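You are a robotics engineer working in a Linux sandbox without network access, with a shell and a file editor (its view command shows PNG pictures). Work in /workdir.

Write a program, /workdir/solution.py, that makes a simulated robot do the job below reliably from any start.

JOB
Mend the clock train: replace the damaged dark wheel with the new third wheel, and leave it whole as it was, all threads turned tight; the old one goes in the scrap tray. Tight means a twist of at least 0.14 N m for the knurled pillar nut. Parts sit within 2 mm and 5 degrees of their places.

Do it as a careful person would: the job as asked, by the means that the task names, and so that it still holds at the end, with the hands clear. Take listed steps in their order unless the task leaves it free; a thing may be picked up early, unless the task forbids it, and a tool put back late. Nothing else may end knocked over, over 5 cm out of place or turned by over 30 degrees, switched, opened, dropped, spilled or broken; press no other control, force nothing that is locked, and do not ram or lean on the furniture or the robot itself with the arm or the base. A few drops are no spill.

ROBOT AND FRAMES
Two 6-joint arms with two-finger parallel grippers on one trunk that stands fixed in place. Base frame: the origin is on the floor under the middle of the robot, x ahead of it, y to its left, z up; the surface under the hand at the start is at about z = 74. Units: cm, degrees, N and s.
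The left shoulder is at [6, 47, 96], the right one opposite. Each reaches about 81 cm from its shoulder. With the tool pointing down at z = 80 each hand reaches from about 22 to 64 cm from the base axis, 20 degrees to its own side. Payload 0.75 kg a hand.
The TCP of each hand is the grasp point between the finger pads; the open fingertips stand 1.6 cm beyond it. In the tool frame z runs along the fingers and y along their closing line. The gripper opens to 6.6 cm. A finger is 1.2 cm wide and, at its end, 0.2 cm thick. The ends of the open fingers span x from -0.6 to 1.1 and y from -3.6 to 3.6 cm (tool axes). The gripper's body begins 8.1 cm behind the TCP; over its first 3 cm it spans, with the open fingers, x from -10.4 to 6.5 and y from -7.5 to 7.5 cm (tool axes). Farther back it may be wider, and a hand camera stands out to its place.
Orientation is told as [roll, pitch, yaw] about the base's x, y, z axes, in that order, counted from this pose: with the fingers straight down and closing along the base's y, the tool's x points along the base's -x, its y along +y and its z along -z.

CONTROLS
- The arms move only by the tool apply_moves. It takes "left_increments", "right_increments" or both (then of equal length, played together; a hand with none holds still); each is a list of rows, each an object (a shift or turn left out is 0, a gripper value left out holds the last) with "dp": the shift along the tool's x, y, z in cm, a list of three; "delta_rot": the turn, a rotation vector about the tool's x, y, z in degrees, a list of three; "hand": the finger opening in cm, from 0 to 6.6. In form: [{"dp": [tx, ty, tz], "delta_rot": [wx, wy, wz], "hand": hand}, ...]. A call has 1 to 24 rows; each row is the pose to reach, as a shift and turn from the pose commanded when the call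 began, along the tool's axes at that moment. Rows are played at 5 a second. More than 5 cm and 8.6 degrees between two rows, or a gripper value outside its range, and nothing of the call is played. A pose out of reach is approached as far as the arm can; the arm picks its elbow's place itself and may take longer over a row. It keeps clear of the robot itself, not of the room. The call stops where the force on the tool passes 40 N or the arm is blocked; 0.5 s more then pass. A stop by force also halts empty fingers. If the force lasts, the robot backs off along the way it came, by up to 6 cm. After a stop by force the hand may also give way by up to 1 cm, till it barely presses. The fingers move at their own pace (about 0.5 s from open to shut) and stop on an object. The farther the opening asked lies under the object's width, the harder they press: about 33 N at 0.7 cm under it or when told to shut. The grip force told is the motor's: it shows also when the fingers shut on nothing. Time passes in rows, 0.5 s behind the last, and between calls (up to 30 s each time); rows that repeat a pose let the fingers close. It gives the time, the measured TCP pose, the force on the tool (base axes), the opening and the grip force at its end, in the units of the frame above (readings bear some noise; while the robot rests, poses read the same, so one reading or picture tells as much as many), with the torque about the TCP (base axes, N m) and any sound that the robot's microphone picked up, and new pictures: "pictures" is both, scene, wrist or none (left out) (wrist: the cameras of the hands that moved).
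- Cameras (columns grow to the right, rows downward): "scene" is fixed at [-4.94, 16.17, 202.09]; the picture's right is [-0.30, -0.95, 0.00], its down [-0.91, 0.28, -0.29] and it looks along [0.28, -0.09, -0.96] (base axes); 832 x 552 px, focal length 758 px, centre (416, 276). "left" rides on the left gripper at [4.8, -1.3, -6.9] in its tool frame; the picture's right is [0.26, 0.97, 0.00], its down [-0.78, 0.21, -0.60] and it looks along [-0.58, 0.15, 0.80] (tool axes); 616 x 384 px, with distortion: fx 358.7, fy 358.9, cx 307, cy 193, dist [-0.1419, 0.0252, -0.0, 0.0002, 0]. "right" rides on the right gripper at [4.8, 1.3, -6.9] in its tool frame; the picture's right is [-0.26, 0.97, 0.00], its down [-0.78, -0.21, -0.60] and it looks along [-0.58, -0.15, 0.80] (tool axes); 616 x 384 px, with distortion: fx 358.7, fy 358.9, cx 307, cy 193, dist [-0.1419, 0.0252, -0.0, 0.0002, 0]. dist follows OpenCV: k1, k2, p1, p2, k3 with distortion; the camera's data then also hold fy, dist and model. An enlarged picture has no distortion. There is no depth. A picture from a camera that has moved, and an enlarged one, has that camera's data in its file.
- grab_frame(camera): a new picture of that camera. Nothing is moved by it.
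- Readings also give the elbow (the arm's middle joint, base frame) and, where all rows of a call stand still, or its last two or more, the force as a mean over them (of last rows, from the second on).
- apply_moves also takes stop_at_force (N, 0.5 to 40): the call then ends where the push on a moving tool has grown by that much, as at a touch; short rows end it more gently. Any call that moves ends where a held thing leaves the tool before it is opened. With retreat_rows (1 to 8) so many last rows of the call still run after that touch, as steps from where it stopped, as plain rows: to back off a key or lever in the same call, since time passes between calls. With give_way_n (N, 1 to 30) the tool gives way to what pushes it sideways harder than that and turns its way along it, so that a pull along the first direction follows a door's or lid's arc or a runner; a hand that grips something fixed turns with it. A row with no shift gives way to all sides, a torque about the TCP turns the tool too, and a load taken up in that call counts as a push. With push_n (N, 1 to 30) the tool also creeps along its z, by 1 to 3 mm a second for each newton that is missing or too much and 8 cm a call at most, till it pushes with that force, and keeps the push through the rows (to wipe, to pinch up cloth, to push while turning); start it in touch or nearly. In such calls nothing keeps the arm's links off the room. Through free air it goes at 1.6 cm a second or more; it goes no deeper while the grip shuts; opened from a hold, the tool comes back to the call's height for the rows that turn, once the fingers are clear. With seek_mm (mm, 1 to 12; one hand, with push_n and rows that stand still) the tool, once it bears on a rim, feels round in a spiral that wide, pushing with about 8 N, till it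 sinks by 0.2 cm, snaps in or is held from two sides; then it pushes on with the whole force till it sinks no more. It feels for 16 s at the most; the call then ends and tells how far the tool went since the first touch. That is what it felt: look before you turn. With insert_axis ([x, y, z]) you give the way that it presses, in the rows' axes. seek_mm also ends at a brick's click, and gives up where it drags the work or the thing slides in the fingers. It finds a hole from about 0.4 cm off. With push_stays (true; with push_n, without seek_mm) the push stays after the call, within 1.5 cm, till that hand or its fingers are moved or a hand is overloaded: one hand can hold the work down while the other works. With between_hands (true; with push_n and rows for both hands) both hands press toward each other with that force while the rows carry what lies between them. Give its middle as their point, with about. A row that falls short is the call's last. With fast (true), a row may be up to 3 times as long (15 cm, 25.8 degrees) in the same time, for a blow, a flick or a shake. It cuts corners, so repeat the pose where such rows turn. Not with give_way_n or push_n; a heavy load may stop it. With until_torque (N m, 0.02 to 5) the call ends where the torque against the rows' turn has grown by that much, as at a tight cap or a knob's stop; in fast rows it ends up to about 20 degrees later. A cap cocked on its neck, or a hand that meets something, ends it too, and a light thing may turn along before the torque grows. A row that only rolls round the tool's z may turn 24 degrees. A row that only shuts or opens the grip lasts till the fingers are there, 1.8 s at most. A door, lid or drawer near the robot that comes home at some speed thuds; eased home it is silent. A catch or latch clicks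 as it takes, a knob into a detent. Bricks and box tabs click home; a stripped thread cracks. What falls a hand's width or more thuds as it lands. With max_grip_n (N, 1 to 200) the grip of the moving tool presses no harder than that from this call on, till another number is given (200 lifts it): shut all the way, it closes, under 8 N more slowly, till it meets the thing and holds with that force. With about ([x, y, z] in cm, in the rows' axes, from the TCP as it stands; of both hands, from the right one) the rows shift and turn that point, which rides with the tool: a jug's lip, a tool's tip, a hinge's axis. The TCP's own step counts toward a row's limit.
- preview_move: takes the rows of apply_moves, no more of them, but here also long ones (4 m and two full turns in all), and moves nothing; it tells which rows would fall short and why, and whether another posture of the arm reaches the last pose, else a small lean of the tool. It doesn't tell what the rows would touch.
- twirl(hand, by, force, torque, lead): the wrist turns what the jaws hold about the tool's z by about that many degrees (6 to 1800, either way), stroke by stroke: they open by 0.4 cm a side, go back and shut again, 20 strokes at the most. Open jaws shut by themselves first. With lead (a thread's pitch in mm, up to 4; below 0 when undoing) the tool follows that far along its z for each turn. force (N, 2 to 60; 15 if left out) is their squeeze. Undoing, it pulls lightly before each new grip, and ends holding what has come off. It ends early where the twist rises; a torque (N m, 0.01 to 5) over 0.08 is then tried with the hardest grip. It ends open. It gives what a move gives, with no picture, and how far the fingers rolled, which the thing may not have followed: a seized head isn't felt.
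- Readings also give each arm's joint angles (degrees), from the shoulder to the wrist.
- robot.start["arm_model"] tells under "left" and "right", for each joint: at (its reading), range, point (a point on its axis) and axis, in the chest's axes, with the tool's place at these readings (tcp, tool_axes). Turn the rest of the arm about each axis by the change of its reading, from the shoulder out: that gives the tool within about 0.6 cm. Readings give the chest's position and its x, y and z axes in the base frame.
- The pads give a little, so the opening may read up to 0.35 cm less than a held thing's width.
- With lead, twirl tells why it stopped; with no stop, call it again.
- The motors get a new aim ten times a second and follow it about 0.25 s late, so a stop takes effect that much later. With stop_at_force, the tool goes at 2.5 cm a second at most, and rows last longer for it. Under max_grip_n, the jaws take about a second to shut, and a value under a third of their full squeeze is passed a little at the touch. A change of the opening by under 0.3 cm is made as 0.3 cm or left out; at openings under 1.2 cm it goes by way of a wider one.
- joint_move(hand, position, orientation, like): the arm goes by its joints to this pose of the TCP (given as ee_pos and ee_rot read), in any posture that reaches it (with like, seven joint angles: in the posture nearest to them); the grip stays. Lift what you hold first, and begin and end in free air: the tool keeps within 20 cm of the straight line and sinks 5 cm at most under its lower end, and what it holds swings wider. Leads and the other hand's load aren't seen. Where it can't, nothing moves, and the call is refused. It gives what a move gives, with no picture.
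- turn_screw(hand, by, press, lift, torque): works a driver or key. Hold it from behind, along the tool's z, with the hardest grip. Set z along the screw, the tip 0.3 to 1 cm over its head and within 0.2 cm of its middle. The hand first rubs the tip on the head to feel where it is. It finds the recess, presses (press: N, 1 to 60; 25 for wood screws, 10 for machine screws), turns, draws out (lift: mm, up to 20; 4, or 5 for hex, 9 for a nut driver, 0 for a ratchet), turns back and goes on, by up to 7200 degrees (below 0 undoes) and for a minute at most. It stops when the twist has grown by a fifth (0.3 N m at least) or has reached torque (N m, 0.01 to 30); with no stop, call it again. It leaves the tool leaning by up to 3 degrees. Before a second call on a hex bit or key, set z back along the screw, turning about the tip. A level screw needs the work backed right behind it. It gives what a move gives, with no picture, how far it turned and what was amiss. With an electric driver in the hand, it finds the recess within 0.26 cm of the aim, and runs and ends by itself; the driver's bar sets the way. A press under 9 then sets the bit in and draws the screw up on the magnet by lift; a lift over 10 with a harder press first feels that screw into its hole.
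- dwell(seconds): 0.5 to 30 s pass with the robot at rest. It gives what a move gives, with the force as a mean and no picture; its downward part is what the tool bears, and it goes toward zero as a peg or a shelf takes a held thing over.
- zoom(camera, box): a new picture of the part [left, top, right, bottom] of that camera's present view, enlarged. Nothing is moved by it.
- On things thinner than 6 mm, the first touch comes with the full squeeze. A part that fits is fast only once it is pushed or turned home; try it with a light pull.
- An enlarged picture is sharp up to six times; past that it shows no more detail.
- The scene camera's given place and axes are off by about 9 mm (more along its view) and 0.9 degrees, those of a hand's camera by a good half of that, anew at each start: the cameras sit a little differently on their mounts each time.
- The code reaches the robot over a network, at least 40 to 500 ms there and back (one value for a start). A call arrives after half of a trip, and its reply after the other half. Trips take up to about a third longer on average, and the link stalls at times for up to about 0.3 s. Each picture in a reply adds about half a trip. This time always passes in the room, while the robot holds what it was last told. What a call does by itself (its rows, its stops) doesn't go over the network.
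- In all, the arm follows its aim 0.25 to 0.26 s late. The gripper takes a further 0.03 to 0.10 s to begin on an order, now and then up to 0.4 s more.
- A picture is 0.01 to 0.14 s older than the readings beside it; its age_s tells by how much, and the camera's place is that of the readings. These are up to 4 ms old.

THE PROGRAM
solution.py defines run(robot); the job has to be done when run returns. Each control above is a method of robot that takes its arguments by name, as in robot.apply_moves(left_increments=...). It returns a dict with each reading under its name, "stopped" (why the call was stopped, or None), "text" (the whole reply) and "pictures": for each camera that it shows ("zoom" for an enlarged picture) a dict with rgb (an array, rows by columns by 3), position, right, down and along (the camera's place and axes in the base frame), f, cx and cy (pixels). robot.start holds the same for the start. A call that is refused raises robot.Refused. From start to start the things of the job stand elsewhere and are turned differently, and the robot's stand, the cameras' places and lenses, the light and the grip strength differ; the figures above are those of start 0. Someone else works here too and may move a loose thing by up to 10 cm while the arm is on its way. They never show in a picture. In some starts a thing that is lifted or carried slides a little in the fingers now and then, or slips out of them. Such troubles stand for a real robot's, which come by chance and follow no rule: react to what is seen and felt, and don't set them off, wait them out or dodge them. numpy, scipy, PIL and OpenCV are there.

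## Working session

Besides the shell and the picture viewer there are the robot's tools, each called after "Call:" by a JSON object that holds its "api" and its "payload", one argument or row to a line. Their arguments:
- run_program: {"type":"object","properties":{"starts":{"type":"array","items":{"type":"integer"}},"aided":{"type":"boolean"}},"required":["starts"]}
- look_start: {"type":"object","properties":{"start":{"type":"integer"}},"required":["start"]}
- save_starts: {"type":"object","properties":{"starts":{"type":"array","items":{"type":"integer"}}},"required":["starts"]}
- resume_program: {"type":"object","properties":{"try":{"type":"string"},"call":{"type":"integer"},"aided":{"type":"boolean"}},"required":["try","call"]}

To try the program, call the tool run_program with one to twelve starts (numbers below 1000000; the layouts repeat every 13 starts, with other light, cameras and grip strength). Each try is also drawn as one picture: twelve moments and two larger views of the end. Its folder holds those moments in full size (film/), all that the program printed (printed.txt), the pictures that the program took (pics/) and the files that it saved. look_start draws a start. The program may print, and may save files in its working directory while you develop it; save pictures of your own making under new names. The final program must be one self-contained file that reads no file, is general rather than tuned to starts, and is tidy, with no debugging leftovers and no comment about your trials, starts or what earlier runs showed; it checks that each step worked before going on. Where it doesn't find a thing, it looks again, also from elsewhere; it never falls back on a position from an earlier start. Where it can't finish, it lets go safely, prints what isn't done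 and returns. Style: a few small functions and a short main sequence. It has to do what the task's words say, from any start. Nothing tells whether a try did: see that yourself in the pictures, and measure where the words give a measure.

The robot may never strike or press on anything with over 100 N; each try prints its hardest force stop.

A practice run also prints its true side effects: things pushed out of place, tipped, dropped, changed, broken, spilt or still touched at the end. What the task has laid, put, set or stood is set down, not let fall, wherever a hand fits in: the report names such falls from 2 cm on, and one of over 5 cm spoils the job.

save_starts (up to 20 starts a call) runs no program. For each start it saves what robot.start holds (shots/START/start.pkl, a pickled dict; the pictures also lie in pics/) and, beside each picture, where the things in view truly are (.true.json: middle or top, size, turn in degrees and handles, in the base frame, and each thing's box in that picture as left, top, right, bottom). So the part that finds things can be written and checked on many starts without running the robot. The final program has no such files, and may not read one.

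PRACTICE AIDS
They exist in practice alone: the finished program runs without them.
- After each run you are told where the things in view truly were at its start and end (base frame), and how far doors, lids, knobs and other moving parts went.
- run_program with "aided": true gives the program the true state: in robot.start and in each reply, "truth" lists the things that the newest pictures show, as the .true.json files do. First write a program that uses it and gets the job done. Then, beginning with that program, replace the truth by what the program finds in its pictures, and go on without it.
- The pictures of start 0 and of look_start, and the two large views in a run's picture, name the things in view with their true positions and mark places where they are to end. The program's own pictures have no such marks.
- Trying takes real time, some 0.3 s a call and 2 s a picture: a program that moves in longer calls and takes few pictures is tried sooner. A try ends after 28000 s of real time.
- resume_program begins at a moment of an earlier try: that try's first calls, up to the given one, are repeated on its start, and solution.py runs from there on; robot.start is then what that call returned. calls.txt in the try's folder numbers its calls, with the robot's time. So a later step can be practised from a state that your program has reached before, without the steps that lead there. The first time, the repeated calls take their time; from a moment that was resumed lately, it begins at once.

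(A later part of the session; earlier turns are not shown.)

```bash
cd /workdir; cat src/30_shapes.py src/40_hand.py
```

```text
# ---------------------------------------------------------------- what the things look like
# The movement's frame: x along the train from the barrel to the escape wheel, z up from the table top.
# A loose part's frame has its origin in the middle of its underside (a wheel's: at its lower pivot's end).

TABLE = 74.0
PLATE_TOP, WHEEL_SEAT, BRIDGE_SEAT, NUT_SEAT, STUD_TOP = 2.2, 1.6, 7.6, 8.0, 8.95
PILLARS = (-8.7, 8.7)
ARBORS = {'barrel': -4.2, 'centre': -.476, 'third': 2.747, 'escape': 5.58}
DISCS = {'barrel': (3.1, .7, 2.5), 'centre': (2.6, 2.8, 3.05), 'third': (2.2, 3.5, 3.75), 'escape': (1.65, 4.2, 4.45)}
TEETH, OPENINGS = .24, {'third': 1.93, 'escape': 1.3}
CORNERS = [(a, b) for a in (-1, 1) for b in (-1, 1)]
FINGERTIP = np.array([.25, 0, 1.6])


def circle(radius, z, x=0., y=0., sides=24):
    around = np.linspace(0, 2 * np.pi, sides, endpoint=False)
    return np.c_[x + radius * np.cos(around), y + radius * np.sin(around), np.full(sides, z)]


def cylinder(radius, low, high, x=0., y=0., sides=24):
    return np.vstack([circle(radius, z, x, y, sides) for z in (low, high)])


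def slab(half_x, half_y, rounding, low, high):
    return np.vstack([cylinder(rounding, low, high, a * (half_x - rounding), b * (half_y - rounding))
                      for a, b in CORNERS])


def lattice(low, high, spacing=1.3):
    """Points that fill a box."""
    axes = [np.linspace(a, b, int(np.ceil((b - a) / spacing)) + 1) for a, b in zip(low, high)]
    return np.stack(np.meshgrid(*axes), -1).reshape(-1, 3)


GRIPPER_BODY = np.vstack([lattice((-3.5, -7.5, -12), (3.5, 7.5, -8), 2), lattice((-10.4, -2.6, -14), (-4, 2.6, -9.7), 2),
                          lattice((3.5, -2.8, -8.5), (6.5, 2.8, -6)), lattice((-4, -4, -24), (6, 4, -14), 4)])


@functools.cache
def finger_points(gap):
    """Points on both fingers, in the tool's frame."""
    points = []
    for z in np.r_[1.6:-2:-.4, -2:-8:-1]:
        low, high, thick = (np.interp(z, [-4.5, -1.4, 1.6], values)
                            for values in ([-2.3, -1.07, -.25], [2.2, 1.42, .75], [3, 1.33, .15]))
        points += [(x, side * (gap / 2 + y), z) for x in np.linspace(low, high, 5)
                   for y in (0, thick / 2, thick) for side in (-1, 1)]
    return np.array(points)


def fingers_shape(gap):
    """The last 3 cm of both fingers, in the tool's frame; what lies behind only hides."""
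    solids = []
    for side in (-1, 1):
        tip = [(x, y, 1.6) for x in (-.25, .75) for y in (0, .15)]
        rear = [(-1.07, .17, -1.4), (1.3, .17, -1.4), (-1.07, 1.33, -1.4), (1.42, 1.33, -1.4)]
        root = [(x, y, z) for x in (-1.3, 1.6) for y in (0, 1.7) for z in (-1.1, -2.5)]
        root += [(x, y, -4.5) for x in (-2.3, 2.2) for y in (0, 3)]
        for material, corners in (('black', tip + rear), (None, root)):
            solids.append((material, (np.array(corners) + [0, gap / 2, 0]) * [1, side, 1]))
    return Shape(solids)


def jewels_shape(*_):
    return Shape([('steel', circle(.38, .4, x)) for x in ARBORS.values()])


def bridge_shape():
    return Shape([('bright', slab(9.7, 1, .99, 0, .4))]) + jewels_shape()


def nut_shape(eye, up):
    """Only what faces up counts, since the rest mirrors the table."""
    collar, knurl = cylinder(.65, 0, .3), cylinder(1.08, .3, 1.4, sides=48)
    if abs(up[2]) > .5:
        face, inner, hole = (1.4, 1.2, 1.4) if up[2] > 0 else (.3, .5, 0)
        top = [('steel', np.vstack([circle(1.02, face, sides=48), circle(1.05, inner, sides=48)]))]
        return Shape(([(None, collar)] + top if up[2] > 0 else top + [(None, collar)]) + [('no steel', circle(.325, hole))])
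    face = circle(1.05, 1.4 if eye[2] > .85 else .3, sides=48)
    return Shape([('steel', knurl), ('no steel', face), (None, face[face[:, :2] @ eye[:2] < 0] * [1.1, 1.1, 1])])


def wheel_shape(name, material, eye):
    """A wheel as seen from a point: the nearer solids come last."""
    radius, low, high = DISCS[name]
    lower = [('arbor', cylinder(.15, 0, .6)), ('arbor', cylinder(.3, .6, low - .9)),
             ('arbor', cylinder(.47, low - .9, low - .2))]
    upper = [(None, cylinder(.5, high, high + .25)), ('arbor', cylinder(.3, high + .25, 6)),
             ('arbor', cylinder(.15, 6, 6.4))]
    disc, toward = [(material, cylinder(radius + TEETH, low, high, sides=48))], unit(eye - UP * low)
    if abs(toward[2]) > .35:
        opening = circle(OPENINGS[name], low, sides=48)
        opening[opening[:, :2] @ toward[:2] * toward[2] > 0, 2] = high
        disc.append(('no ' + material, opening))
    return Shape(lower + disc + upper if toward[2] > 0 else upper[::-1] + disc + lower[::-1])


def movement_shape(fitted):
    """The movement with those of 'third', 'escape', 'bridge' and the nuts (named by their x) that are fitted."""
    solids = [('wood', slab(11.2, 5.48, .15, 0, 1))]
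    solids += [('steel', circle(.36, 1.15, a * 10.4, b * 4.7)) for a, b in CORNERS]
    solids += [('brass', slab(10, 4.2, 1, 1.8, PLATE_TOP))]
    solids += [('steel', circle(.36, PLATE_TOP, a * 8.6, b * 3)) for a, b in CORNERS]
    wheels = [name for name in ARBORS if name in fitted | {'barrel', 'centre'}]
    solids += [('no brass', circle(.17, PLATE_TOP, ARBORS[name])) for name in ARBORS if name not in wheels]
    for name in wheels:
        radius, low, high = DISCS[name]
        solids += [(None, cylinder(radius + TEETH, WHEEL_SEAT + low, WHEEL_SEAT + high, ARBORS[name])),
                   (None, cylinder(.35, PLATE_TOP, 8.2, ARBORS[name]))]
    solids += [(None, cylinder(.7, PLATE_TOP, BRIDGE_SEAT, x)) for x in PILLARS]
    if 'bridge' in fitted:
        solids += bridge_shape().moved(frame(position=UP * BRIDGE_SEAT)).solids
    for x in PILLARS:
        stud = np.vstack([cylinder(.3, NUT_SEAT, STUD_TOP - .1, x), circle(.22, STUD_TOP, x)])
        solids += [(None, cylinder(1.15, NUT_SEAT, 9.4, x)) if x in fitted else ('steel', stud)]
    return Shape(solids)

# ---------------------------------------------------------------- the arms

MOVING_JOINTS = [0, 1, 3, 4, 5, 6]
TRUNK_FRONT, TRUNK_TOP = 18.8, 86.


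class Chain:
    """An arm's kinematics, from the model that the robot gives."""

    def __init__(self, start, side):
        model = start['arm_model'][side]
        chest = frame(np.array(start['chest axes']).T, start['chest position'])
        self.at, self.limits = (np.array(model[key], float)[MOVING_JOINTS] for key in ('at', 'range'))
        self.points = carry(chest, model['point'])[MOVING_JOINTS]
        self.axes = np.array([unit(chest[:3, :3] @ model['axis'][j]) for j in MOVING_JOINTS])
        self.tool = chest @ frame(Rotation.from_matrix(np.array(model['tool_axes']).T).as_matrix(), model['tcp'])
        self.shoulder = self.points[1]
        self.arm_length = sum(np.linalg.norm(self.points[b] - self.points[a]) for a, b in ((1, 2), (2, 4)))
        self.hand_length = np.linalg.norm(self.tool[:3, 3] - self.points[4])

    def forward(self, joints):
        """The tool's pose, and its change (as nudged takes it) for a degree of each joint."""
        pose, points, axes = np.eye(4), [], []
        for point, axis, rotation in zip(self.points, self.axes, turn(self.axes * (joints - self.at)[:, None])):
            points.append(carry(pose, point))
            axes.append(pose[:3, :3] @ axis)
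            pose = pose @ frame(rotation, point - rotation @ point)
        pose = pose @ self.tool
        return pose, np.c_[np.radians(np.cross(axes, pose[:3, 3] - points)), axes].T

    def slack(self, pose):
        """How much farther the arm could stretch toward the wrist's place."""
        wrist = pose[..., :3, 3] - self.hand_length * pose[..., :3, 2]
        return self.arm_length - np.linalg.norm(wrist - self.shoulder, axis=-1)

    def usual_joints(self, goal):
        """A first guess of the joint angles for a pose."""
        outward = bearing(goal[:3, 3] - self.hand_length * goal[:3, 2] - self.shoulder)
        sense = np.sign(self.axes[0, 2])
        return np.array([sense * outward, 25, 60, 0, 85, wrap(sense * (outward - yaw_of(goal)))])

    def solve(self, goal, joints):
        """Joint angles near the given ones that reach the goal, or None."""
        if self.slack(goal) < .02:
            return None
        joints = np.array(joints, float)
        for _ in range(25):
            pose, slopes = self.forward(joints)
            miss = difference(goal, pose)
            if np.abs(miss).max() < 1e-3:
                joints[5] = wrap(joints[5])
                inside = np.all((joints > self.limits[:, 0] + 3) & (joints < self.limits[:, 1] - 3))
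                return joints if inside else None
            step = np.linalg.solve(slopes.T @ slopes + 1e-7 * np.eye(6), slopes.T @ miss)
            joints += step * min(1, 25 / np.abs(step).max())
            joints[2] = max(joints[2], 3)
        return None


class Hand:
    """One arm with its gripper and camera.

    The readings are off, so their error is learnt from pictures of the movement: joint offsets, a shift
    of the base, and a rest that holds only near the last picture. The joints stick, so each is aimed beyond
    its goal by the lag that it has shown in that direction.
    """
    ERROR_SPREAD = np.r_[1.5, 1.5, 1.5, 3, 3, 3, 1.8, 1.8, .5, .07, .07, .07, .25, .25, .25]

    def __init__(self, robot, side):
        self.robot, self.side = robot, side
        self.chain = Chain(robot.start, side)
        self.error, self.error_doubt = np.zeros(15), np.diag(self.ERROR_SPREAD ** 2)
        self.lag = np.array([[-.29, -1.9, -1.05, -.1, -.08, -.25], [.29, -.45, -.12, .1, .08, .25]])
        self.take(robot.start)
        self.aim = None
        self.last_sight = self.reading
        self.mount = inverse(self.reading) @ View(robot.start['pictures'][side]).pose
        self.gains = np.ones(3)
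        self.home = tool_pose(self.chain.shoulder + (38, 0, 13), 0, 0)
        self.part, self.hold = None, None

    def take(self, reply):
        value = {key[len(self.side) + 1:]: item for key, item in reply.items() if key.startswith(self.side + '_')}
        self.reply = reply
        self.reading = frame(Rotation.from_euler('xyz', value['ee_rot'], degrees=True).as_matrix() @ TOOL_DOWN,
                             value['ee_pos'])
        self.gap, self.squeeze = value['finger_gap'], value['grasp_force']
        self.force, self.torque = np.array(value['wrist_force']), np.array(value['ft_torque'])
        joints = np.array(value['joint angles'])[MOVING_JOINTS]
        finer = self.chain.solve(self.reading, joints)
        self.joints = joints if finer is None or np.abs(finer - joints).max() > 1 else finer

    def error_map(self, joints):
        return np.c_[self.chain.forward(joints)[1], np.eye(6)[:, :3], np.eye(6)]

    @property
    def pose(self):
        """Where the tool truly is."""
        return nudged(self.reading, self.error_map(self.joints) @ self.error)

    def pose_at(self, joints):
        return nudged(self.chain.forward(joints)[0], self.error_map(joints) @ self.error)

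    def clear_of_trunk(self, joints, gap):
        points = carry(self.chain.forward(joints)[0], np.vstack([finger_points(round(gap, 1)), GRIPPER_BODY]))
        return not np.any((points[:, 0] < TRUNK_FRONT) & (points[:, 2] < TRUNK_TOP))

    def lowest_points(self):
        """Points on the fingers and their load, in the tool's frame."""
        return np.vstack([finger_points(round(self.gap, 1))] + ([self.load.points] if self.part else []))

    @property
    def load(self):
        """The shape of the part that is held, in the tool's frame."""
        return self.part.shape(carry(inverse(self.hold), self.mount[:3, 3]), UP).moved(self.hold)

    def joints_for(self, goal, near=None):
        """The joint readings at which the tool is truly at the goal, or None."""
        joints = self.chain.usual_joints(goal) if near is None else near
        for _ in range(3 if near is None else 2):
            if joints is not None:
                joints = self.chain.solve(nudged(goal, -self.error_map(joints) @ self.error), joints)
        return joints

    def doubt_here(self):
        """Lets the local part of the error fade with the way gone since the last picture."""
        gone = difference(self.reading, self.last_sight)
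        keep = np.r_[np.ones(9), np.full(6, .9 * np.exp(-np.linalg.norm(gone / [8, 8, 8, 30, 30, 30])))]
        self.error = self.error * keep
        self.error_doubt = self.error_doubt * np.outer(keep, keep) + np.diag((1 - keep ** 2) * self.ERROR_SPREAD ** 2)
        self.last_sight = self.reading
        slopes = self.error_map(self.joints)
        return slopes @ self.error_doubt @ slopes.T

    def learn(self, change, doubt):
        """Takes in that the tool was seen at nudged(self.pose, change)."""
        slopes = self.error_map(self.joints)
        gain = self.error_doubt @ slopes.T @ np.linalg.inv(slopes @ self.error_doubt @ slopes.T + doubt)
        self.error = self.error + gain @ change
        self.error_doubt = self.error_doubt - gain @ slopes @ self.error_doubt

    def jump(self, pose):
        """Goes to a pose as read, which makes the commanded pose known."""
        angles = Rotation.from_matrix(pose[:3, :3] @ TOOL_DOWN).as_euler('xyz', degrees=True)
        like = np.insert(self.joints, 2, 0).tolist()
        self.take(self.robot.joint_move(hand=self.side, position=pose[:3, 3].tolist(), orientation=angles.tolist(),
                                        like=like))
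        self.aim = self.chain.solve(pose, self.joints)

    def stay(self):
        """Makes the commanded pose known again, as one that leaves the joints where they are."""
        self.jump(self.chain.forward(self.joints + self.lag.mean(0))[0])

    def play(self, aims, gap=None, fast=False, **options):
        """Commands a row for each set of joint angles, more where the step is long; tells whether all were played."""
        rows, start = [], self.aim
        for aim in aims:
            count = self.rows_between(start, aim, *((13, 25.4) if fast else (4.6, 8.2)))
            rows += list(np.linspace(start, aim, count + 1)[1:])
            start = aim
        for first in range(0, len(rows), 24):
            back = inverse(self.chain.forward(self.aim)[0])
            steps = [back @ self.chain.forward(row)[0] for row in rows[first:first + 24]]
            increments = [{'dp': step[:3, 3].tolist(), 'delta_rot': turn_of(step[:3, :3]).tolist(),
                           **({} if gap is None else {'hand': float(gap)})} for step in steps]
            self.take(self.robot.apply_moves(**{self.side + '_increments': increments}, fast=fast, **options))
            self.aim, stopped = rows[first:first + 24][-1], self.reply['stopped']
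            if stopped or 'push_n' in options:
                self.stay()
            if self.part and gap is None and self.gap < self.part.width - .4:
                raise Lost(f'the {self.part.name} slipped out of the fingers')
            if stopped:
                return False
        return True

    def rows_between(self, start, end, shift, swing):
        """How many rows it takes from one set of joint angles to another, by at most so much a row."""
        poses = [self.chain.forward(q)[0] for q in np.linspace(start, end, int(np.abs(end - start).max() / 30) + 2)]
        steps = np.array([difference(b, a) for a, b in zip(poses, poses[1:])])
        size = max(np.linalg.norm(steps[:, :3], axis=1).max() / shift, np.linalg.norm(steps[:, 3:], axis=1).max() / swing)
        return max(1, int(np.ceil(size * len(steps) * (1 if len(steps) == 1 and size <= 1 else 1.06))))

    def aim_at(self, joints, before):
        """What to command to get from one set of joint angles to another."""
        return joints + self.lag.mean(0) + np.clip((joints - before) / .03, -1, 1) * (self.lag[1] - self.lag[0]) / 2

    def note_lag(self, before, ways):
        """Learns from the joints that were to move in free air, each up (1) or down (-1)."""
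        for j in np.flatnonzero(ways):
            edge = int(ways[j] > 0)
            change = self.aim[j] - self.joints[j] - self.lag[edge, j]
            if (self.joints[j] - before[j]) * ways[j] > .1 or change * ways[j] > 0 or j > 2:
                self.lag[edge, j] += .25 * np.clip(change, -.6, .6)
                self.lag[1 - edge, j] += (.25 if j > 2 else .1) * np.clip(change, -.6, .6)

    def aims_along(self, path, least=0.):
        """What to command for a path of joint angles; a joint that moves by less than least in all is left slack."""
        return [self.aim_at(b, np.where(np.ptp(path, axis=0) > least, a, b)) for a, b in zip(path, path[1:])]

    def follow(self, path, speed=4., free=True, **options):
        """Goes through a list of joint angles, by speed cm a row."""
        rows = [self.joints]
        for joints in path:
            count = self.rows_between(rows[-1], joints, speed, min(7.5, 4 * speed))
            rows += list(np.linspace(rows[-1], joints, count + 1)[1:])
        aims = self.aims_along(rows)
        done = self.play(aims + aims[-1:], **options)
        if free and done and np.abs(self.joints - path[-1]).max() > 3.5:
            self.stay()
            done = self.play([self.aim_at(path[-1], self.joints)] * 2)
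        if free and (not done or np.abs(self.joints - path[-1]).max() > 5):
            self.stay()
            raise Failed(f'the {self.side} arm was held up on its way')
        if free:
            last_leg = path[-1] - ([rows[0]] + list(path))[-2]
            self.note_lag(rows[0], np.sign(last_leg) * (np.abs(last_leg) > .3))
        return done

    def straight(self, start, goal, joints):
        """The joint angles along the straight way between two true poses, or None."""
        way, path = difference(goal, start), [joints]
        count = int(max(np.linalg.norm(way[:3]) / 3, np.linalg.norm(way[3:]) / 8)) + 1
        for share in np.arange(1, count + 1) / count:
            path.append(self.joints_for(nudged(start, way * share), path[-1]))
            if path[-1] is None:
                return None
        return path[1:]

    def line(self, goal, **options):
        """Goes straight to a true pose."""
        path = self.straight(self.pose, goal, self.joints)
        if path is None:
            raise Failed(f'a place is out of the {self.side} arm\'s reach')
        return self.follow(path, **options)

    def slopes_at(self, point):
        """How a point of the tool shifts, and how the tool turns, for a degree of each joint."""
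        pose, slopes = self.chain.forward(self.joints)
        slopes[:3] += np.radians(np.cross(slopes[3:].T, pose[:3, :3] @ point)).T
        return slopes

    def settle(self, goal, point=FINGERTIP, across=.07, height=.12, twist=1.5, tries=5):
        """Brings a point of the tool to its place in the goal pose; the wrist takes up what the arm cannot."""
        target = carry(goal, point)
        for _ in range(tries):
            pose = self.pose
            miss = np.r_[target - carry(pose, point), difference(goal, pose)[3:]]
            if np.linalg.norm(miss[:2]) < across and abs(miss[2]) < height and np.linalg.norm(miss[3:]) < twist:
                return True
            step = self.best_step(self.slopes_at(point), miss, np.r_[across / 3, across / 3, height, [twist / 2] * 3])
            before = self.joints
            if not self.play([self.aim_at(before + step, before)]):
                return False
            self.note_lag(before, np.sign(step))
        return False

    @staticmethod
    def best_step(slopes, miss, tolerance):
        """The joint step that best cancels a miss, leaving out the joints that would have too little to do."""
        least, used = np.array([.15, .15, .25, 0, 0, .3]), np.ones(6, bool)
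        while True:
            step = np.zeros(6)
            step[used] = np.linalg.lstsq(slopes[:, used] / tolerance[:, None], miss / tolerance, rcond=None)[0]
            idle = used & (np.abs(step) < least)
            if not idle.any():
                return step
            used[np.argmax(np.where(idle, 1 - np.abs(step) / (least + 1e-9), -1))] = False

    def relax(self):
        """Stops pressing on what the tool touches."""
        self.play([self.joints + self.lag.mean(0)])

    def grip(self, gap):
        self.play([self.aim] * 2, gap)

    def seize(self, part, grasp):
        """Notes that the fingers have shut on a part, which they were to take with a grasp."""
        slide = difference(inverse(self.pose) @ part.pose, inverse(grasp)) * [1, 0, 1, 0, 1, 0]
        self.part, self.hold = part, nudged(inverse(grasp), slide)

    def picture(self):
        view = View(self.robot.grab_frame(camera=self.side)['pictures'][self.side], self.gains)
        view.pose = self.pose @ self.mount
        return view

    def unhidden(self, view):
        """A picture of this hand less what the fingers and their load hide."""
        shape = fingers_shape(self.gap) + self.load if self.part else fingers_shape(self.gap)
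        return view.without(shape.moved(self.pose))

    def find_mount(self, latest):
        """Finds how the camera sits, from the open fingers in its first and its latest picture."""
        views = [View(self.robot.start['pictures'][self.side], self.gains), latest]
        shape, given = fingers_shape(self.gap), self.mount
        trials = []
        for depth in np.arange(-1.5, 1.6, .3):
            points = carry(inverse(shifted(given, given[:3, 2] * depth)), shape.points)
            for view in views:
                slide, score = best_slide(view, shape, view.pixels(points), 64, 3)
                trials.append((score, given[:3, 2] * depth - given[:3, :2] @ slide / view.f * points[0, 2]))
        terms = [(view, shape, lambda x: carry(inverse(nudged(given, x)), shape.points)) for view in views]
        fits = [Fit(terms, [.6] * 3 + [.35] * 3, np.r_[shift, 0, 0, 0], (16, 10, 5, 3, 3))
                for _, shift in sorted(trials, key=lambda trial: -trial[0])[:4]]
        best = max(fits, key=lambda fit: fit.support)
        if best.support > .6:
            self.mount = nudged(given, best.x)
        return best.support > .6

    def sight(self, view, shape):
        """Corrects the tool's place, and the view's, from a picture of a shape that stands in the room."""
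        spread = np.sqrt(np.diag(self.doubt_here())) + [.08, .08, .08, .3, .3, .3]
        pose, seen = self.pose, self.unhidden(view)
        terms = [(seen, shape, lambda x: carry(inverse(nudged(pose, x) @ self.mount), shape.points))]
        fits = [Fit(terms, spread, reaches=(8, 5, 3, 3))]
        lost = spread[3:].max() > 1.5
        if lost or fits[0].support < .5:
            for yaw in (-7, -3.5, 0, 3.5, 7) if lost else (0,):
                turned = swung(pose, shape.points.mean(0), UP * yaw)
                pixels = seen.pixels(terms[0][2](difference(turned, pose)))
                slide, _ = best_slide(seen, shape, pixels, 130 if lost else 40, 4)
                camera = turned @ self.mount
                swing = camera[:3, :2] @ np.degrees([slide[1], -slide[0]]) / view.f
                start = difference(swung(turned, camera[:3, 3], swing), pose)
                fits.append(Fit(terms, spread + [.2, .2, .2, .7, .7, .7], start, (20, 12, 8, 5, 3, 3)))
        fit = max(fits, key=lambda each: each.merit)
        if fit.support < (.55 if lost else .4) or fit.count < (120 if lost else 20):
            return False
        self.learn(fit.x, fit.doubt + np.diag([.01, .01, .01, .03, .03, .03]) ** 2)
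        view.pose = self.pose @ self.mount
        return True

    def gauge(self, view):
        """Measures how the held part sits between the pads; tells whether it was seen well enough."""
        seen = self.part.seen_in(self, view, self.pose @ self.hold)
        if seen is not None:
            self.hold = inverse(self.pose) @ seen
        return seen is not None

    def feel(self, point, place):
        """Corrects the tool's place from the fingers having shut on something fixed, midway between them."""
        self.doubt_here()
        across = np.r_[self.pose[:3, 1], 0, 0, 0]
        miss = (place - carry(self.pose, point)) @ across[:3]
        self.learn(miss * across, 1e3 * (np.eye(6) - np.outer(across, across)) + .06 ** 2 * np.eye(6))
```

```bash
cd /workdir; cat src/50_bench.py src/60_workshop.py
```

```text
# ---------------------------------------------------------------- the things and the table

class Thing:
    """Something on the table: it has a shape, the rests in which it may lie, and a pose once it is found."""
    rests, pose, half_height, wobble, feet, least_edges = (np.eye(4),), None, 0, (1, 1, 8), np.zeros((1, 3)), 50

    def guesses(self, place):
        """For each rest, the ways in which it may lie at a place."""
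        return [[spun(azimuth, (*place[:2], TABLE)) @ rest for azimuth in self.azimuths] for rest in self.rests]

    def middle(self, pose):
        return carry(pose, UP * self.half_height)

    def borne_out(self, view, pose):
        """The pose in which it lies by its marks, when its outline fits a view in the given one; or None."""
        return pose

    @property
    def bulk(self):
        """The room that it takes up."""
        return as_seen(self.shape, self.pose, self.pose[:3, 3] + UP * 50).moved(self.pose)


class Movement(Thing):
    name, azimuths = 'movement', range(0, 180, 8)

    def __init__(self):
        self.fitted = {'third', 'escape', 'bridge', *PILLARS}

    def shape(self, eye, up):
        return movement_shape(self.fitted)


class Tray(Thing):
    name, azimuths, floor = 'scrap tray', range(0, 180, 15), .4

    def shape(self, eye, up):
        return Shape([('red', slab(5.5, 6.5, .4, 0, 2.4))])

    def holds(self, place):
        return np.all(np.abs(carry(inverse(self.pose), place)[:2]) < (5, 6))

    @property
    def bulk(self):
        walls = [slab(.3, 6.5, .1, 0, 2.4) + (side * 5.2, 0, 0) for side in (-1, 1)]
        walls += [slab(5.5, .3, .1, 0, 2.4) + (0, side * 6.2, 0) for side in (-1, 1)]
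        return Shape([('red', solid) for solid in walls + [slab(5.5, 6.5, .4, 0, self.floor)]]).moved(self.pose)


class Part(Thing):
    """A part of the movement, with the ways to hold it. A grasp is the tool's pose in the part's frame.

    Held at one of its leans, the part can be fitted; the other holds only serve to move it. It meets its hole
    or stud at the height entry over its seat, and is clear of all at the height lift. The fingers dig so much
    deeper than the grasp, if nothing is in their way.
    """
    spins = seat_spins = range(0, 360, 15)
    other_holds, twist, sidestep, dig, step_back = (), 1.5, 0, 0, 5

    def __init__(self, name, key, movement, place):
        self.name, self.key = name, key
        self.pose = self.seat = movement.pose @ frame(position=place)
        self.fitted = True

    @property
    def seated(self):
        """Its pose while it is fitted."""
        return self.seat

    def grasp(self, spin, lean, height=None):
        point = self.pad_point(lean)
        corner = (FINGERTIP + (.5, 0, 0) - point)[[0, 2]] @ heading(90 - abs(lean))[:2]
        return tool_pose(UP * (height or self.lowest_hold + corner), spin, lean, point)

    def pad_point(self, lean):
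        return FINGERTIP

    def tipping(self, grasp):
        """How it is turned from its usual rest as it is set down with a grasp."""
        return np.eye(4)

    def blindness(self, poses):
        """How badly the camera would make the part out over its seat, from each of the tool poses."""
        return 0

    def seen_in(self, hand, view, pose):
        """Its pose, which is about the given one, as the camera of the hand that holds it shows it; or None."""
        view = view.without(fingers_shape(hand.gap).moved(hand.pose))
        return between_pads(view, self.shape, pose, hand.pose, (0, -10, 10))


class Nut(Part):
    """undone counts its turns from tight; after so many TURNS it only rests on its stud."""
    PITCH, TURNS, undone = .1, 6, 0
    shape = staticmethod(nut_shape)
    width, opening, lowest_hold, half_height, least_edges = 2.16, 3.3, .27, .7, 16
    entry, lift, leans, azimuths = STUD_TOP - NUT_SEAT, 3., (0, 15, 23, 30, 37), range(0, 180, 15)
    footprint, feet = circle(1.7, 0), np.vstack([circle(.65, 0), cylinder(1.08, .3, 1.4)])
    rests = np.eye(4), frame(turn([0, 180, 0]), UP * 1.4), frame(turn([0, 90, 0]), (-.7, 0, 1.08))
    other_holds = [(way * lean, .8) for lean in (57, 72, 90, 142, 180) for way in (-1, 1)]

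    def guesses(self, place):
        upright, upside_down, on_side = super().guesses(place)
        return [upright[:1], upside_down[:1], on_side]

    def borne_out(self, view, pose):
        """On its side it has to stand out all round. Where the end toward the camera is plain, it has no collar."""
        if abs(pose[2, 2]) > .5:
            return pose
        middle = carry(pose, UP * .85)
        toward, away = sorted((pose, swung(pose, middle, UP * 180)), key=lambda each: each[:3, 2] @ (view.pose[:3, 3] - middle))
        face, collar = circle(.88, .3)[[4, 5, 6, 18, 19, 20]], circle(.6, .1)[[9, 10, 11, 13, 14, 15]]
        plain = view.colour(carry(toward, collar))[0] < 1.35 * view.colour(carry(toward, face))[0]
        return None if view.share(middle + circle(2, 0), 'steel') > .25 else away if plain else toward

    @property
    def seated(self):
        return shifted(self.seat, UP * self.PITCH * np.clip(self.undone, 0, self.TURNS))

    def pad_point(self, lean):
        """Leaning pads reach past the stud, so that the knurl lies on them with all its height."""
        return FINGERTIP + ((lean / 100, 0, 0) if abs(lean) < 45 else (0, 0, -.5 if abs(lean) < 120 else -.1))

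    def tipping(self, grasp):
        """Taken from its side or from below, it is set on its rim, and tips into the nearest rest by itself."""
        lean = angle(grasp[:3, 2], -UP)
        tipped = swung(np.eye(4), UP * self.half_height, (0, (lean - 36) * (lean > 45), 0))
        return shifted(tipped, -UP * carry(tipped, self.feet)[:, 2].min())

    def seen_in(self, hand, view, pose):
        """Only its top shows well, which tells the line of sight but neither the distance nor a tilt."""
        if angle(pose[:3, 2], -hand.pose[:3, 2]) > 45:
            return None
        colour = ' '.join(f'{value:.0f}' for value in view.colour(carry(pose, circle(.68, 1.4))))
        middle = carry(pose, UP * 1.4)
        top = Shape([(colour, circle(1, 1.4)), ('no ' + colour, circle(.32, 1.4))]).moved(pose)
        slide, score = best_slide(view, top, view.project(top.points), 25, 1)
        eye = view.pose[:3, 3]
        seen = eye + unit(view.ray(view.project(middle) + slide)) * np.linalg.norm(middle - eye)
        return shifted(pose, seen - middle) if score > .2 else None


class Bridge(Part):
    width, opening, lowest_hold, half_height = 2., 3.4, .05, .2
    entry, lift, leans, azimuths = STUD_TOP - BRIDGE_SEAT, 4.5, (0, 12, 24), range(0, 360, 6)
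    spins, seat_spins, twist, dig = (0, 180), (0,), .5, .4
    footprint = np.vstack([lattice((-9.7, -1, 0), (9.7, 1, 0)), lattice((-1, -1.8, 0), (1, 1.8, 0))])

    def shape(self, eye, up):
        return bridge_shape() + Shape([('no bright', circle(.17, .4, x)) for x in ARBORS.values()])

    def borne_out(self, view, pose):
        """Its long edges fit anywhere along it, so the hole of each jewel in view has to be dark."""
        return pose if max(view.share(carry(pose, circle(.06, .4, x)), 'bright') for x in ARBORS.values()) < .5 else None

    def seen_in(self, hand, view, pose):
        """Its edges are lost against the brass behind it, but its jewels always show between the fingers."""
        return between_pads(view, jewels_shape, pose, hand.pose, (0, -4, 4, -8, 8, -13, 13, -18, 18))


class Wheel(Part):
    width, opening, half_height, wobble, sidestep, step_back, least_edges = .6, 1.6, 3.3, (10, 10, 10), .2, 0, 62
    entry, lift, leans, azimuths = PLATE_TOP - WHEEL_SEAT, 8., (27, 34, 20), range(0, 360, 10)
    other_holds = [(lean, None) for lean in (-27, -45, -60, 45, 60)] + [(way * lean, 1.5) for lean in (88, 105, 120) for way in (-1, 1)]
    footprint = np.vstack([lattice((-3, -.8, 0), (3, .8, 0)), lattice((-1, -2.5, 0), (1.8, 2.5, 0))])

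    def __init__(self, name, key, movement, material='bright'):
        super().__init__(name, key, movement, (ARBORS[key], 0, WHEEL_SEAT))
        radius, low, high = DISCS[key]
        self.material, self.lowest_hold = material, high + .5
        self.feet = np.vstack([circle(.15, 0), cylinder(radius, low, high), UP * 6.6])
        self.rests = [self.lying(tilt, height) for tilt, height in (
            (np.degrees(np.arctan2(low, radius - .15)), .13), (np.degrees(np.arctan2(6.6 - high, -radius)), None),
            (30, .1), (45, .1))]

    @staticmethod
    def lying(tilt, height):
        """The wheel tipped over by so much, with its middle over the origin; on its top pivot without a height."""
        axis = turn([0, tilt, 0])[:, 2]
        return frame(turn([0, tilt, 0]), (-3.3 * axis[0], 0, -6.6 * axis[2] if height is None else height))

    def shape(self, eye, up):
        return wheel_shape(self.key, self.material, eye)

    def pad_point(self, lean):
        """The more the arbor crosses the pads, the farther back it has to lie."""
        return FINGERTIP - UP * max(56 - abs(90 - abs(lean)), 0) / 100

    def tipping(self, grasp):
        """Held from beyond its lower end, it is set on its rim, and tips into its rest by itself."""
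        radius, low, _ = DISCS[self.key]
        return swung(np.eye(4), np.array([radius, 0, low]), (0, 20 * (grasp[2, 2] > .1), 0))

    def blindness(self, poses):
        """Seen along the train, it has brass behind it."""
        return 1.5 * (poses[:, :3, 1] @ self.seat[:3, 1]) ** 4


class Bench:
    """The table as the scene camera shows it, in square cells: the mat, and how high the leaflets may stand."""
    CELL, CORNER, SIZE = .25, np.array([0, -70]), (380, 560)

    def __init__(self, view, movement):
        self.places = np.dstack(np.mgrid[:self.SIZE[0], :self.SIZE[1]]) * self.CELL + self.CORNER
        pixels = view.project(np.dstack([self.places, np.full(self.SIZE, TABLE)]))
        colours, seen = sample(view.rgb, pixels), sample(view.valid, pixels)
        mat, paper = (likeness(colours, name) * seen > .5 for name in ('mat', 'paper'))
        offsets, away = self.places - movement[:2, 3], movement[:2, 1] * np.sign(movement[:2, 1] @ movement[:2, 3])
        self.mat = self.closed(mat, 3)
        self.leaflets = self.slopes(self.closed(paper & (offsets @ away > 6), 5), offsets)

    @staticmethod
    def closed(mask, size):
        return cv2.morphologyEx(mask.astype(np.uint8), cv2.MORPH_CLOSE, np.ones((size, size), np.uint8))

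    def slopes(self, paper, offsets):
        """Each large sheet of paper is taken for a leaflet that rises steeply from its edge nearest the movement."""
        heights = np.zeros(self.SIZE)
        for contour in cv2.findContours(paper, cv2.RETR_EXTERNAL, cv2.CHAIN_APPROX_SIMPLE)[0]:
            if cv2.contourArea(contour) * self.CELL ** 2 > 150:
                inside = self.closed(cv2.fillPoly(np.zeros_like(paper), [contour], 1), 41) > 0
                nearest = offsets[inside][np.linalg.norm(offsets[inside], axis=1).argmin()]
                heights[inside] = np.clip(2.9 * (offsets[inside] - nearest) @ unit(nearest), 1, 28)
        return heights

    def cells(self, points):
        return np.clip((points[..., :2] - self.CORNER) / self.CELL + .5, 0, np.array(self.SIZE) - 1).astype(int)

    def read(self, layer, points):
        cells = self.cells(points)
        return layer[cells[..., 0], cells[..., 1]]

    def widened(self, layer, by):
        return cv2.dilate(layer, np.ones((2 * round(by / self.CELL) + 1,) * 2, np.uint8))


class Relief:
    """The bench with the known shapes on it, as the gripper has to keep clear of it, with so much to spare.

    room is how far the free mat reaches round each cell. The fingers keep over the known heights, and the
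    gripper's body over the rough ones, which allow for clutter wherever there is no mat.
    """
    CLUTTER = 3.

    def __init__(self, bench, shapes, spare):
        self.bench, self.spare, tops = bench, spare, np.zeros(bench.SIZE, np.float32)
        solids = [corners for shape in shapes for _, corners in shape.solids]
        for corners in sorted(solids, key=lambda corners: corners[:, 2].max()):
            paint(tops, bench.cells(corners)[:, ::-1], 0, corners[:, 2].max() - TABLE)
        self.room = cv2.distanceTransform(bench.mat * (tops == 0), cv2.DIST_L2, 5) * bench.CELL
        tops = np.maximum(tops, bench.leaflets)
        tops[bench.places[..., 0] < TRUNK_FRONT - 2.5] = TRUNK_TOP - TABLE
        self.known = bench.widened(tops, .25 + spare)
        self.rough = bench.widened(np.maximum(tops, self.CLUTTER * (self.room == 0)), 1 + spare)

    def height_over(self, layer, points):
        return np.min(points[..., 2] - self.bench.read(layer, points), -1) - TABLE

    def clears(self, poses, gap, margin=-.1):
        """Whether the gripper keeps over what is under it, at a pose or at each of several."""
        fingers = self.height_over(self.known, carry(poses, finger_points(round(gap, 1))))
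        return np.minimum(fingers, self.height_over(self.rough, carry(poses, GRIPPER_BODY)) - .9 - self.spare) > margin

    def allows(self, hand, pose, gap, margin=-.1, bend=17):
        """Whether a hand can take a pose with its elbow and wrist bent, and clear of the things and the robot."""
        joints = hand.joints_for(pose) if self.clears(pose, gap, margin) else None
        return joints is not None and joints[2] > bend + 4 * self.spare and joints[4] > 12 and hand.clear_of_trunk(joints, gap)

    def workable(self, hand, pose, part, rise):
        """Whether a hand can come down on a part from so high."""
        return self.allows(hand, pose, part.opening) and self.allows(hand, shifted(pose, UP * rise), part.opening, bend=14)

    def passable(self, hand, start, end):
        """Whether the way between two sets of joint angles leads through free air."""
        points = np.vstack([hand.lowest_points(), GRIPPER_BODY])
        return all(self.height_over(self.rough, carry(hand.pose_at(joints), points)) > 1.2
                   and hand.clear_of_trunk(joints, hand.gap) for joints in np.linspace(start, end, 25)[1:-1])


# ---------------------------------------------------------------- finding things and moving about

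class Workshop:
    """Both hands, the things on the table, and the ways to look and to move. One hand works at a time."""
    SEARCH_PLACES = [(x, y) for x in (32, 54) for y in (-24, 0, 24)]

    def __init__(self, robot):
        self.robot, self.busy, self.parts = robot, None, []
        self.camera_fix, self.gains = np.eye(4), np.ones(3)
        self.hands = [Hand(robot, side) for side in ('right', 'left')]
        self.movement, self.tray = Movement(), Tray()

    def survey(self):
        """Finds the movement, the tray and the free mat, and lets each hand learn where it truly is."""
        for hand in self.hands:
            hand.jump(hand.home)
        view = self.overview()
        self.gains = view.balance()
        self.bench = Bench(view, spun(90, (*np.mean(self.SEARCH_PLACES, 0), TABLE)))
        seen = self.search(self.movement)
        self.movement.pose = spun(bearing(seen[:3, 0]), (*seen[:2, 3], TABLE))
        self.camera_fix = self.movement.pose @ inverse(seen)
        self.tray.pose = self.search(self.tray)
        self.bench = Bench(self.overview(), self.movement.pose)
        self.hands = [hand for hand in self.hands[::-1] if self.calibrate(hand)]
        if not self.hands:
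            raise Failed('no hand camera shows the movement')

    def viewpoints(self, hand, target):
        """The poses from which a hand's camera sees a point from afar."""
        point = hand.mount[:3, 3] + 28 * hand.mount[:3, :3] @ unit([0, -.1, 1])
        poses = [tool_pose(target, bearing(target - hand.chain.shoulder) + yaw, lean, point)
                 for lean in (-8, 4, 16) for yaw in (-15, 15, -40, 40)]
        relief = self.relief()
        return [pose for pose in poses if relief.allows(hand, pose, hand.gap, 5, 25)]

    def calibrate(self, hand):
        """Looks at the movement, if need be from several places; tells whether it was made out."""
        for pose in self.viewpoints(hand, carry(self.movement.pose, UP * 4))[:4]:
            self.travel(hand, pose)
            view = hand.picture()
            hand.gains = hand.gains * view.balance()
            if hand.find_mount(view) and hand.sight(view, self.movement.bulk):
                self.check_direction(view)
                return True
        return False

    def check_direction(self, view):
        """Turns the movement's frame round if the bridge's jewels lie the other way."""
        rings = np.vstack([circle(.3, NUT_SEAT, x) for x in ARBORS.values()])
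        self.movement.pose = max((self.movement.pose @ spun(half) for half in (0, 180)),
                                 key=lambda pose: view.share(carry(pose, rings), 'no brass'))

    def loose_parts(self):
        return [part for part in self.parts if not part.fitted and all(hand.part is not part for hand in self.hands)]

    def others(self, thing=None):
        """The shapes of all that stands on the table, but for one thing and what the hands hold."""
        self.movement.fitted = {part.key for part in self.parts if part.fitted} if self.parts else self.movement.fitted
        things = [self.movement, self.tray] + self.loose_parts()
        shapes = [each.bulk for each in things if each is not thing and each.pose is not None]
        if thing in self.parts and thing.fitted:
            shapes[0] = movement_shape(self.movement.fitted - {thing.key}).moved(self.movement.pose)
        return shapes

    def relief(self, thing=None, spare=0):
        return Relief(self.bench, self.others(thing), spare)

    def scene_view(self, reply):
        view = View(next(iter(reply['pictures'].values())), self.gains)
        view.pose = self.camera_fix @ view.pose
        return view

    def overview(self):
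        self.park()
        return self.scene_view(self.robot.grab_frame(camera='scene'))

    def close_up(self, overview, place, radius=14):
        self.park()
        size = np.array(overview.valid.shape[::-1])
        half = np.minimum(size / size[1] * radius * overview.f / np.linalg.norm(place - overview.pose[:3, 3]), size / 2)
        middle = np.clip(overview.project(place), half, size - half)
        return self.scene_view(self.robot.zoom(camera='scene', box=np.r_[middle - half, middle + half].astype(int).tolist()))

    def masked(self, view, thing):
        """A view less the things that could be taken for the given one."""
        solids = [solid for shape in self.others(thing) for solid in shape.solids if solid[0] not in ('wood', 'red')]
        return view.without(Shape(solids)) if solids else view

    def spot(self, view, thing, place, reach):
        """The pose of a thing that a view shows within reach of a place, or None."""
        spread = [1, 1, 1.2, 1, 1, 6] if thing is self.movement else [.8, .8, .6, *thing.wobble]
        view = self.masked(view, thing)
        fit = locate(view, thing.shape, thing.guesses(place), reach, spread)
        pose = thing.borne_out(view, fit.pose) if fit.support > .5 and fit.count > thing.least_edges else None
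        if pose is None or thing is self.movement:
            return pose
        return self.grounded(thing, pose, thing.middle(pose) - view.pose[:3, 3])

    def grounded(self, thing, pose, way):
        """The pose slid along a line till the thing rests on the table or in the tray."""
        ground = TABLE + self.tray.floor * (thing is not self.tray and self.tray.holds(thing.middle(pose)))
        return shifted(pose, way * (ground - carry(pose, thing.feet)[:, 2].min()) / way[2])

    def outlooks(self):
        """The scene camera's view, then the hands' from place to place; each with its places and a closer look."""
        overview = self.overview()
        yield overview, self.SEARCH_PLACES, lambda place: self.close_up(overview, place)
        for place in self.SEARCH_PLACES:
            options = [(hand, pose) for hand in self.hands for pose in self.viewpoints(hand, np.r_[place, TABLE])[:1]]
            if options:
                hand, pose = min(options, key=lambda option: abs(option[0].chain.shoulder[1] - place[1]))
                self.travel(hand, pose)
                view = hand.unhidden(hand.picture())
                yield view, [place], lambda _: view

    def search(self, thing):
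        """Looks for a thing all over the table, and gives its pose."""
        for view, places, closer in self.outlooks():
            guesses, tried = [pose for place in places for poses in thing.guesses(place) for pose in poses], []
            for pose in candidates(self.masked(view, thing), thing.shape, guesses, 13):
                place = thing.middle(pose)
                if len(tried) < len(places) + 1 and all(np.linalg.norm(place - other) > 3 for other in tried):
                    tried.append(place)
                    found = self.spot(closer(place), thing, place, 3)
                    if found is not None:
                        return found
        raise Failed(f'the {thing.name} is nowhere to be seen')

    def review(self, things):
        """Finds things anew, in case they were moved. One that does not show keeps its last place."""
        view = self.overview()
        for thing in things:
            place = thing.middle(thing.pose)
            seen = self.spot(self.close_up(view, place), thing, place, 4)
            with contextlib.suppress(Failed):
                thing.pose = self.search(thing) if seen is None else seen

    def look(self, hand):
        """A picture of a hand's camera; the hand's place is corrected by what it shows of the movement."""
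        view = hand.picture()
        hand.sight(view, self.others()[0])
        return view

    def raised(self, hand, pose, height):
        """The pose lifted till fingers and load are at a height, and drawn in as far as the arm's length demands."""
        pose = shifted(pose, UP * max(0, height - carry(pose, hand.lowest_points()).min(0)[2]))
        for _ in range(12):
            joints = hand.joints_for(pose)
            if joints is not None and joints[2] > 14:
                break
            pose = shifted(pose, .6 * unit((hand.chain.shoulder - pose[:3, 3]) * [1, 1, 0]))
        return pose

    def lift(self, hand, by):
        hand.line(self.raised(hand, shifted(hand.pose, UP * by), TABLE), speed=1.5)

    def travel(self, hand, goal, gap=None):
        """Takes a hand to a pose: up, over whatever lies between, and down. To a near one it may go straight."""
        if self.busy is not hand:
            self.park()
        self.busy, relief = hand, self.relief()
        for height in [TABLE] * int(np.linalg.norm((goal - hand.pose)[:3, 3]) < 4) + [86, 91, 97, 103]:
            first, second = (self.raised(hand, pose, height) for pose in (hand.pose, goal))
            up, top = hand.straight(hand.pose, first, hand.joints), hand.joints_for(second)
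            down = None if top is None else hand.straight(second, goal, top)
            if up and down and relief.passable(hand, up[-1], top):
                return hand.follow(up + [top] + down, gap=gap)
        raise Failed(f'the {hand.side} hand finds no free way')

    def come_over(self, hand, part, goal, gap=None):
        """Takes a hand over a part's place. Leaning over a stud, its camera sees little, so it first looks from farther back."""
        back = shifted(goal, goal[:3, 2] * [-18, -18, 0] + UP)
        on_stud = isinstance(part, Nut) and (part.fitted or hand.part is part)
        if on_stud and angle(goal[:3, 2], -UP) > 10 and self.relief().allows(hand, back, hand.gap):
            self.travel(hand, back, gap)
            self.look(hand)
        self.travel(hand, goal, gap)

    def park(self):
        """Takes the hand that is at work out of the way."""
        if self.busy:
            self.travel(self.busy, self.busy.home)
            self.busy = None
```

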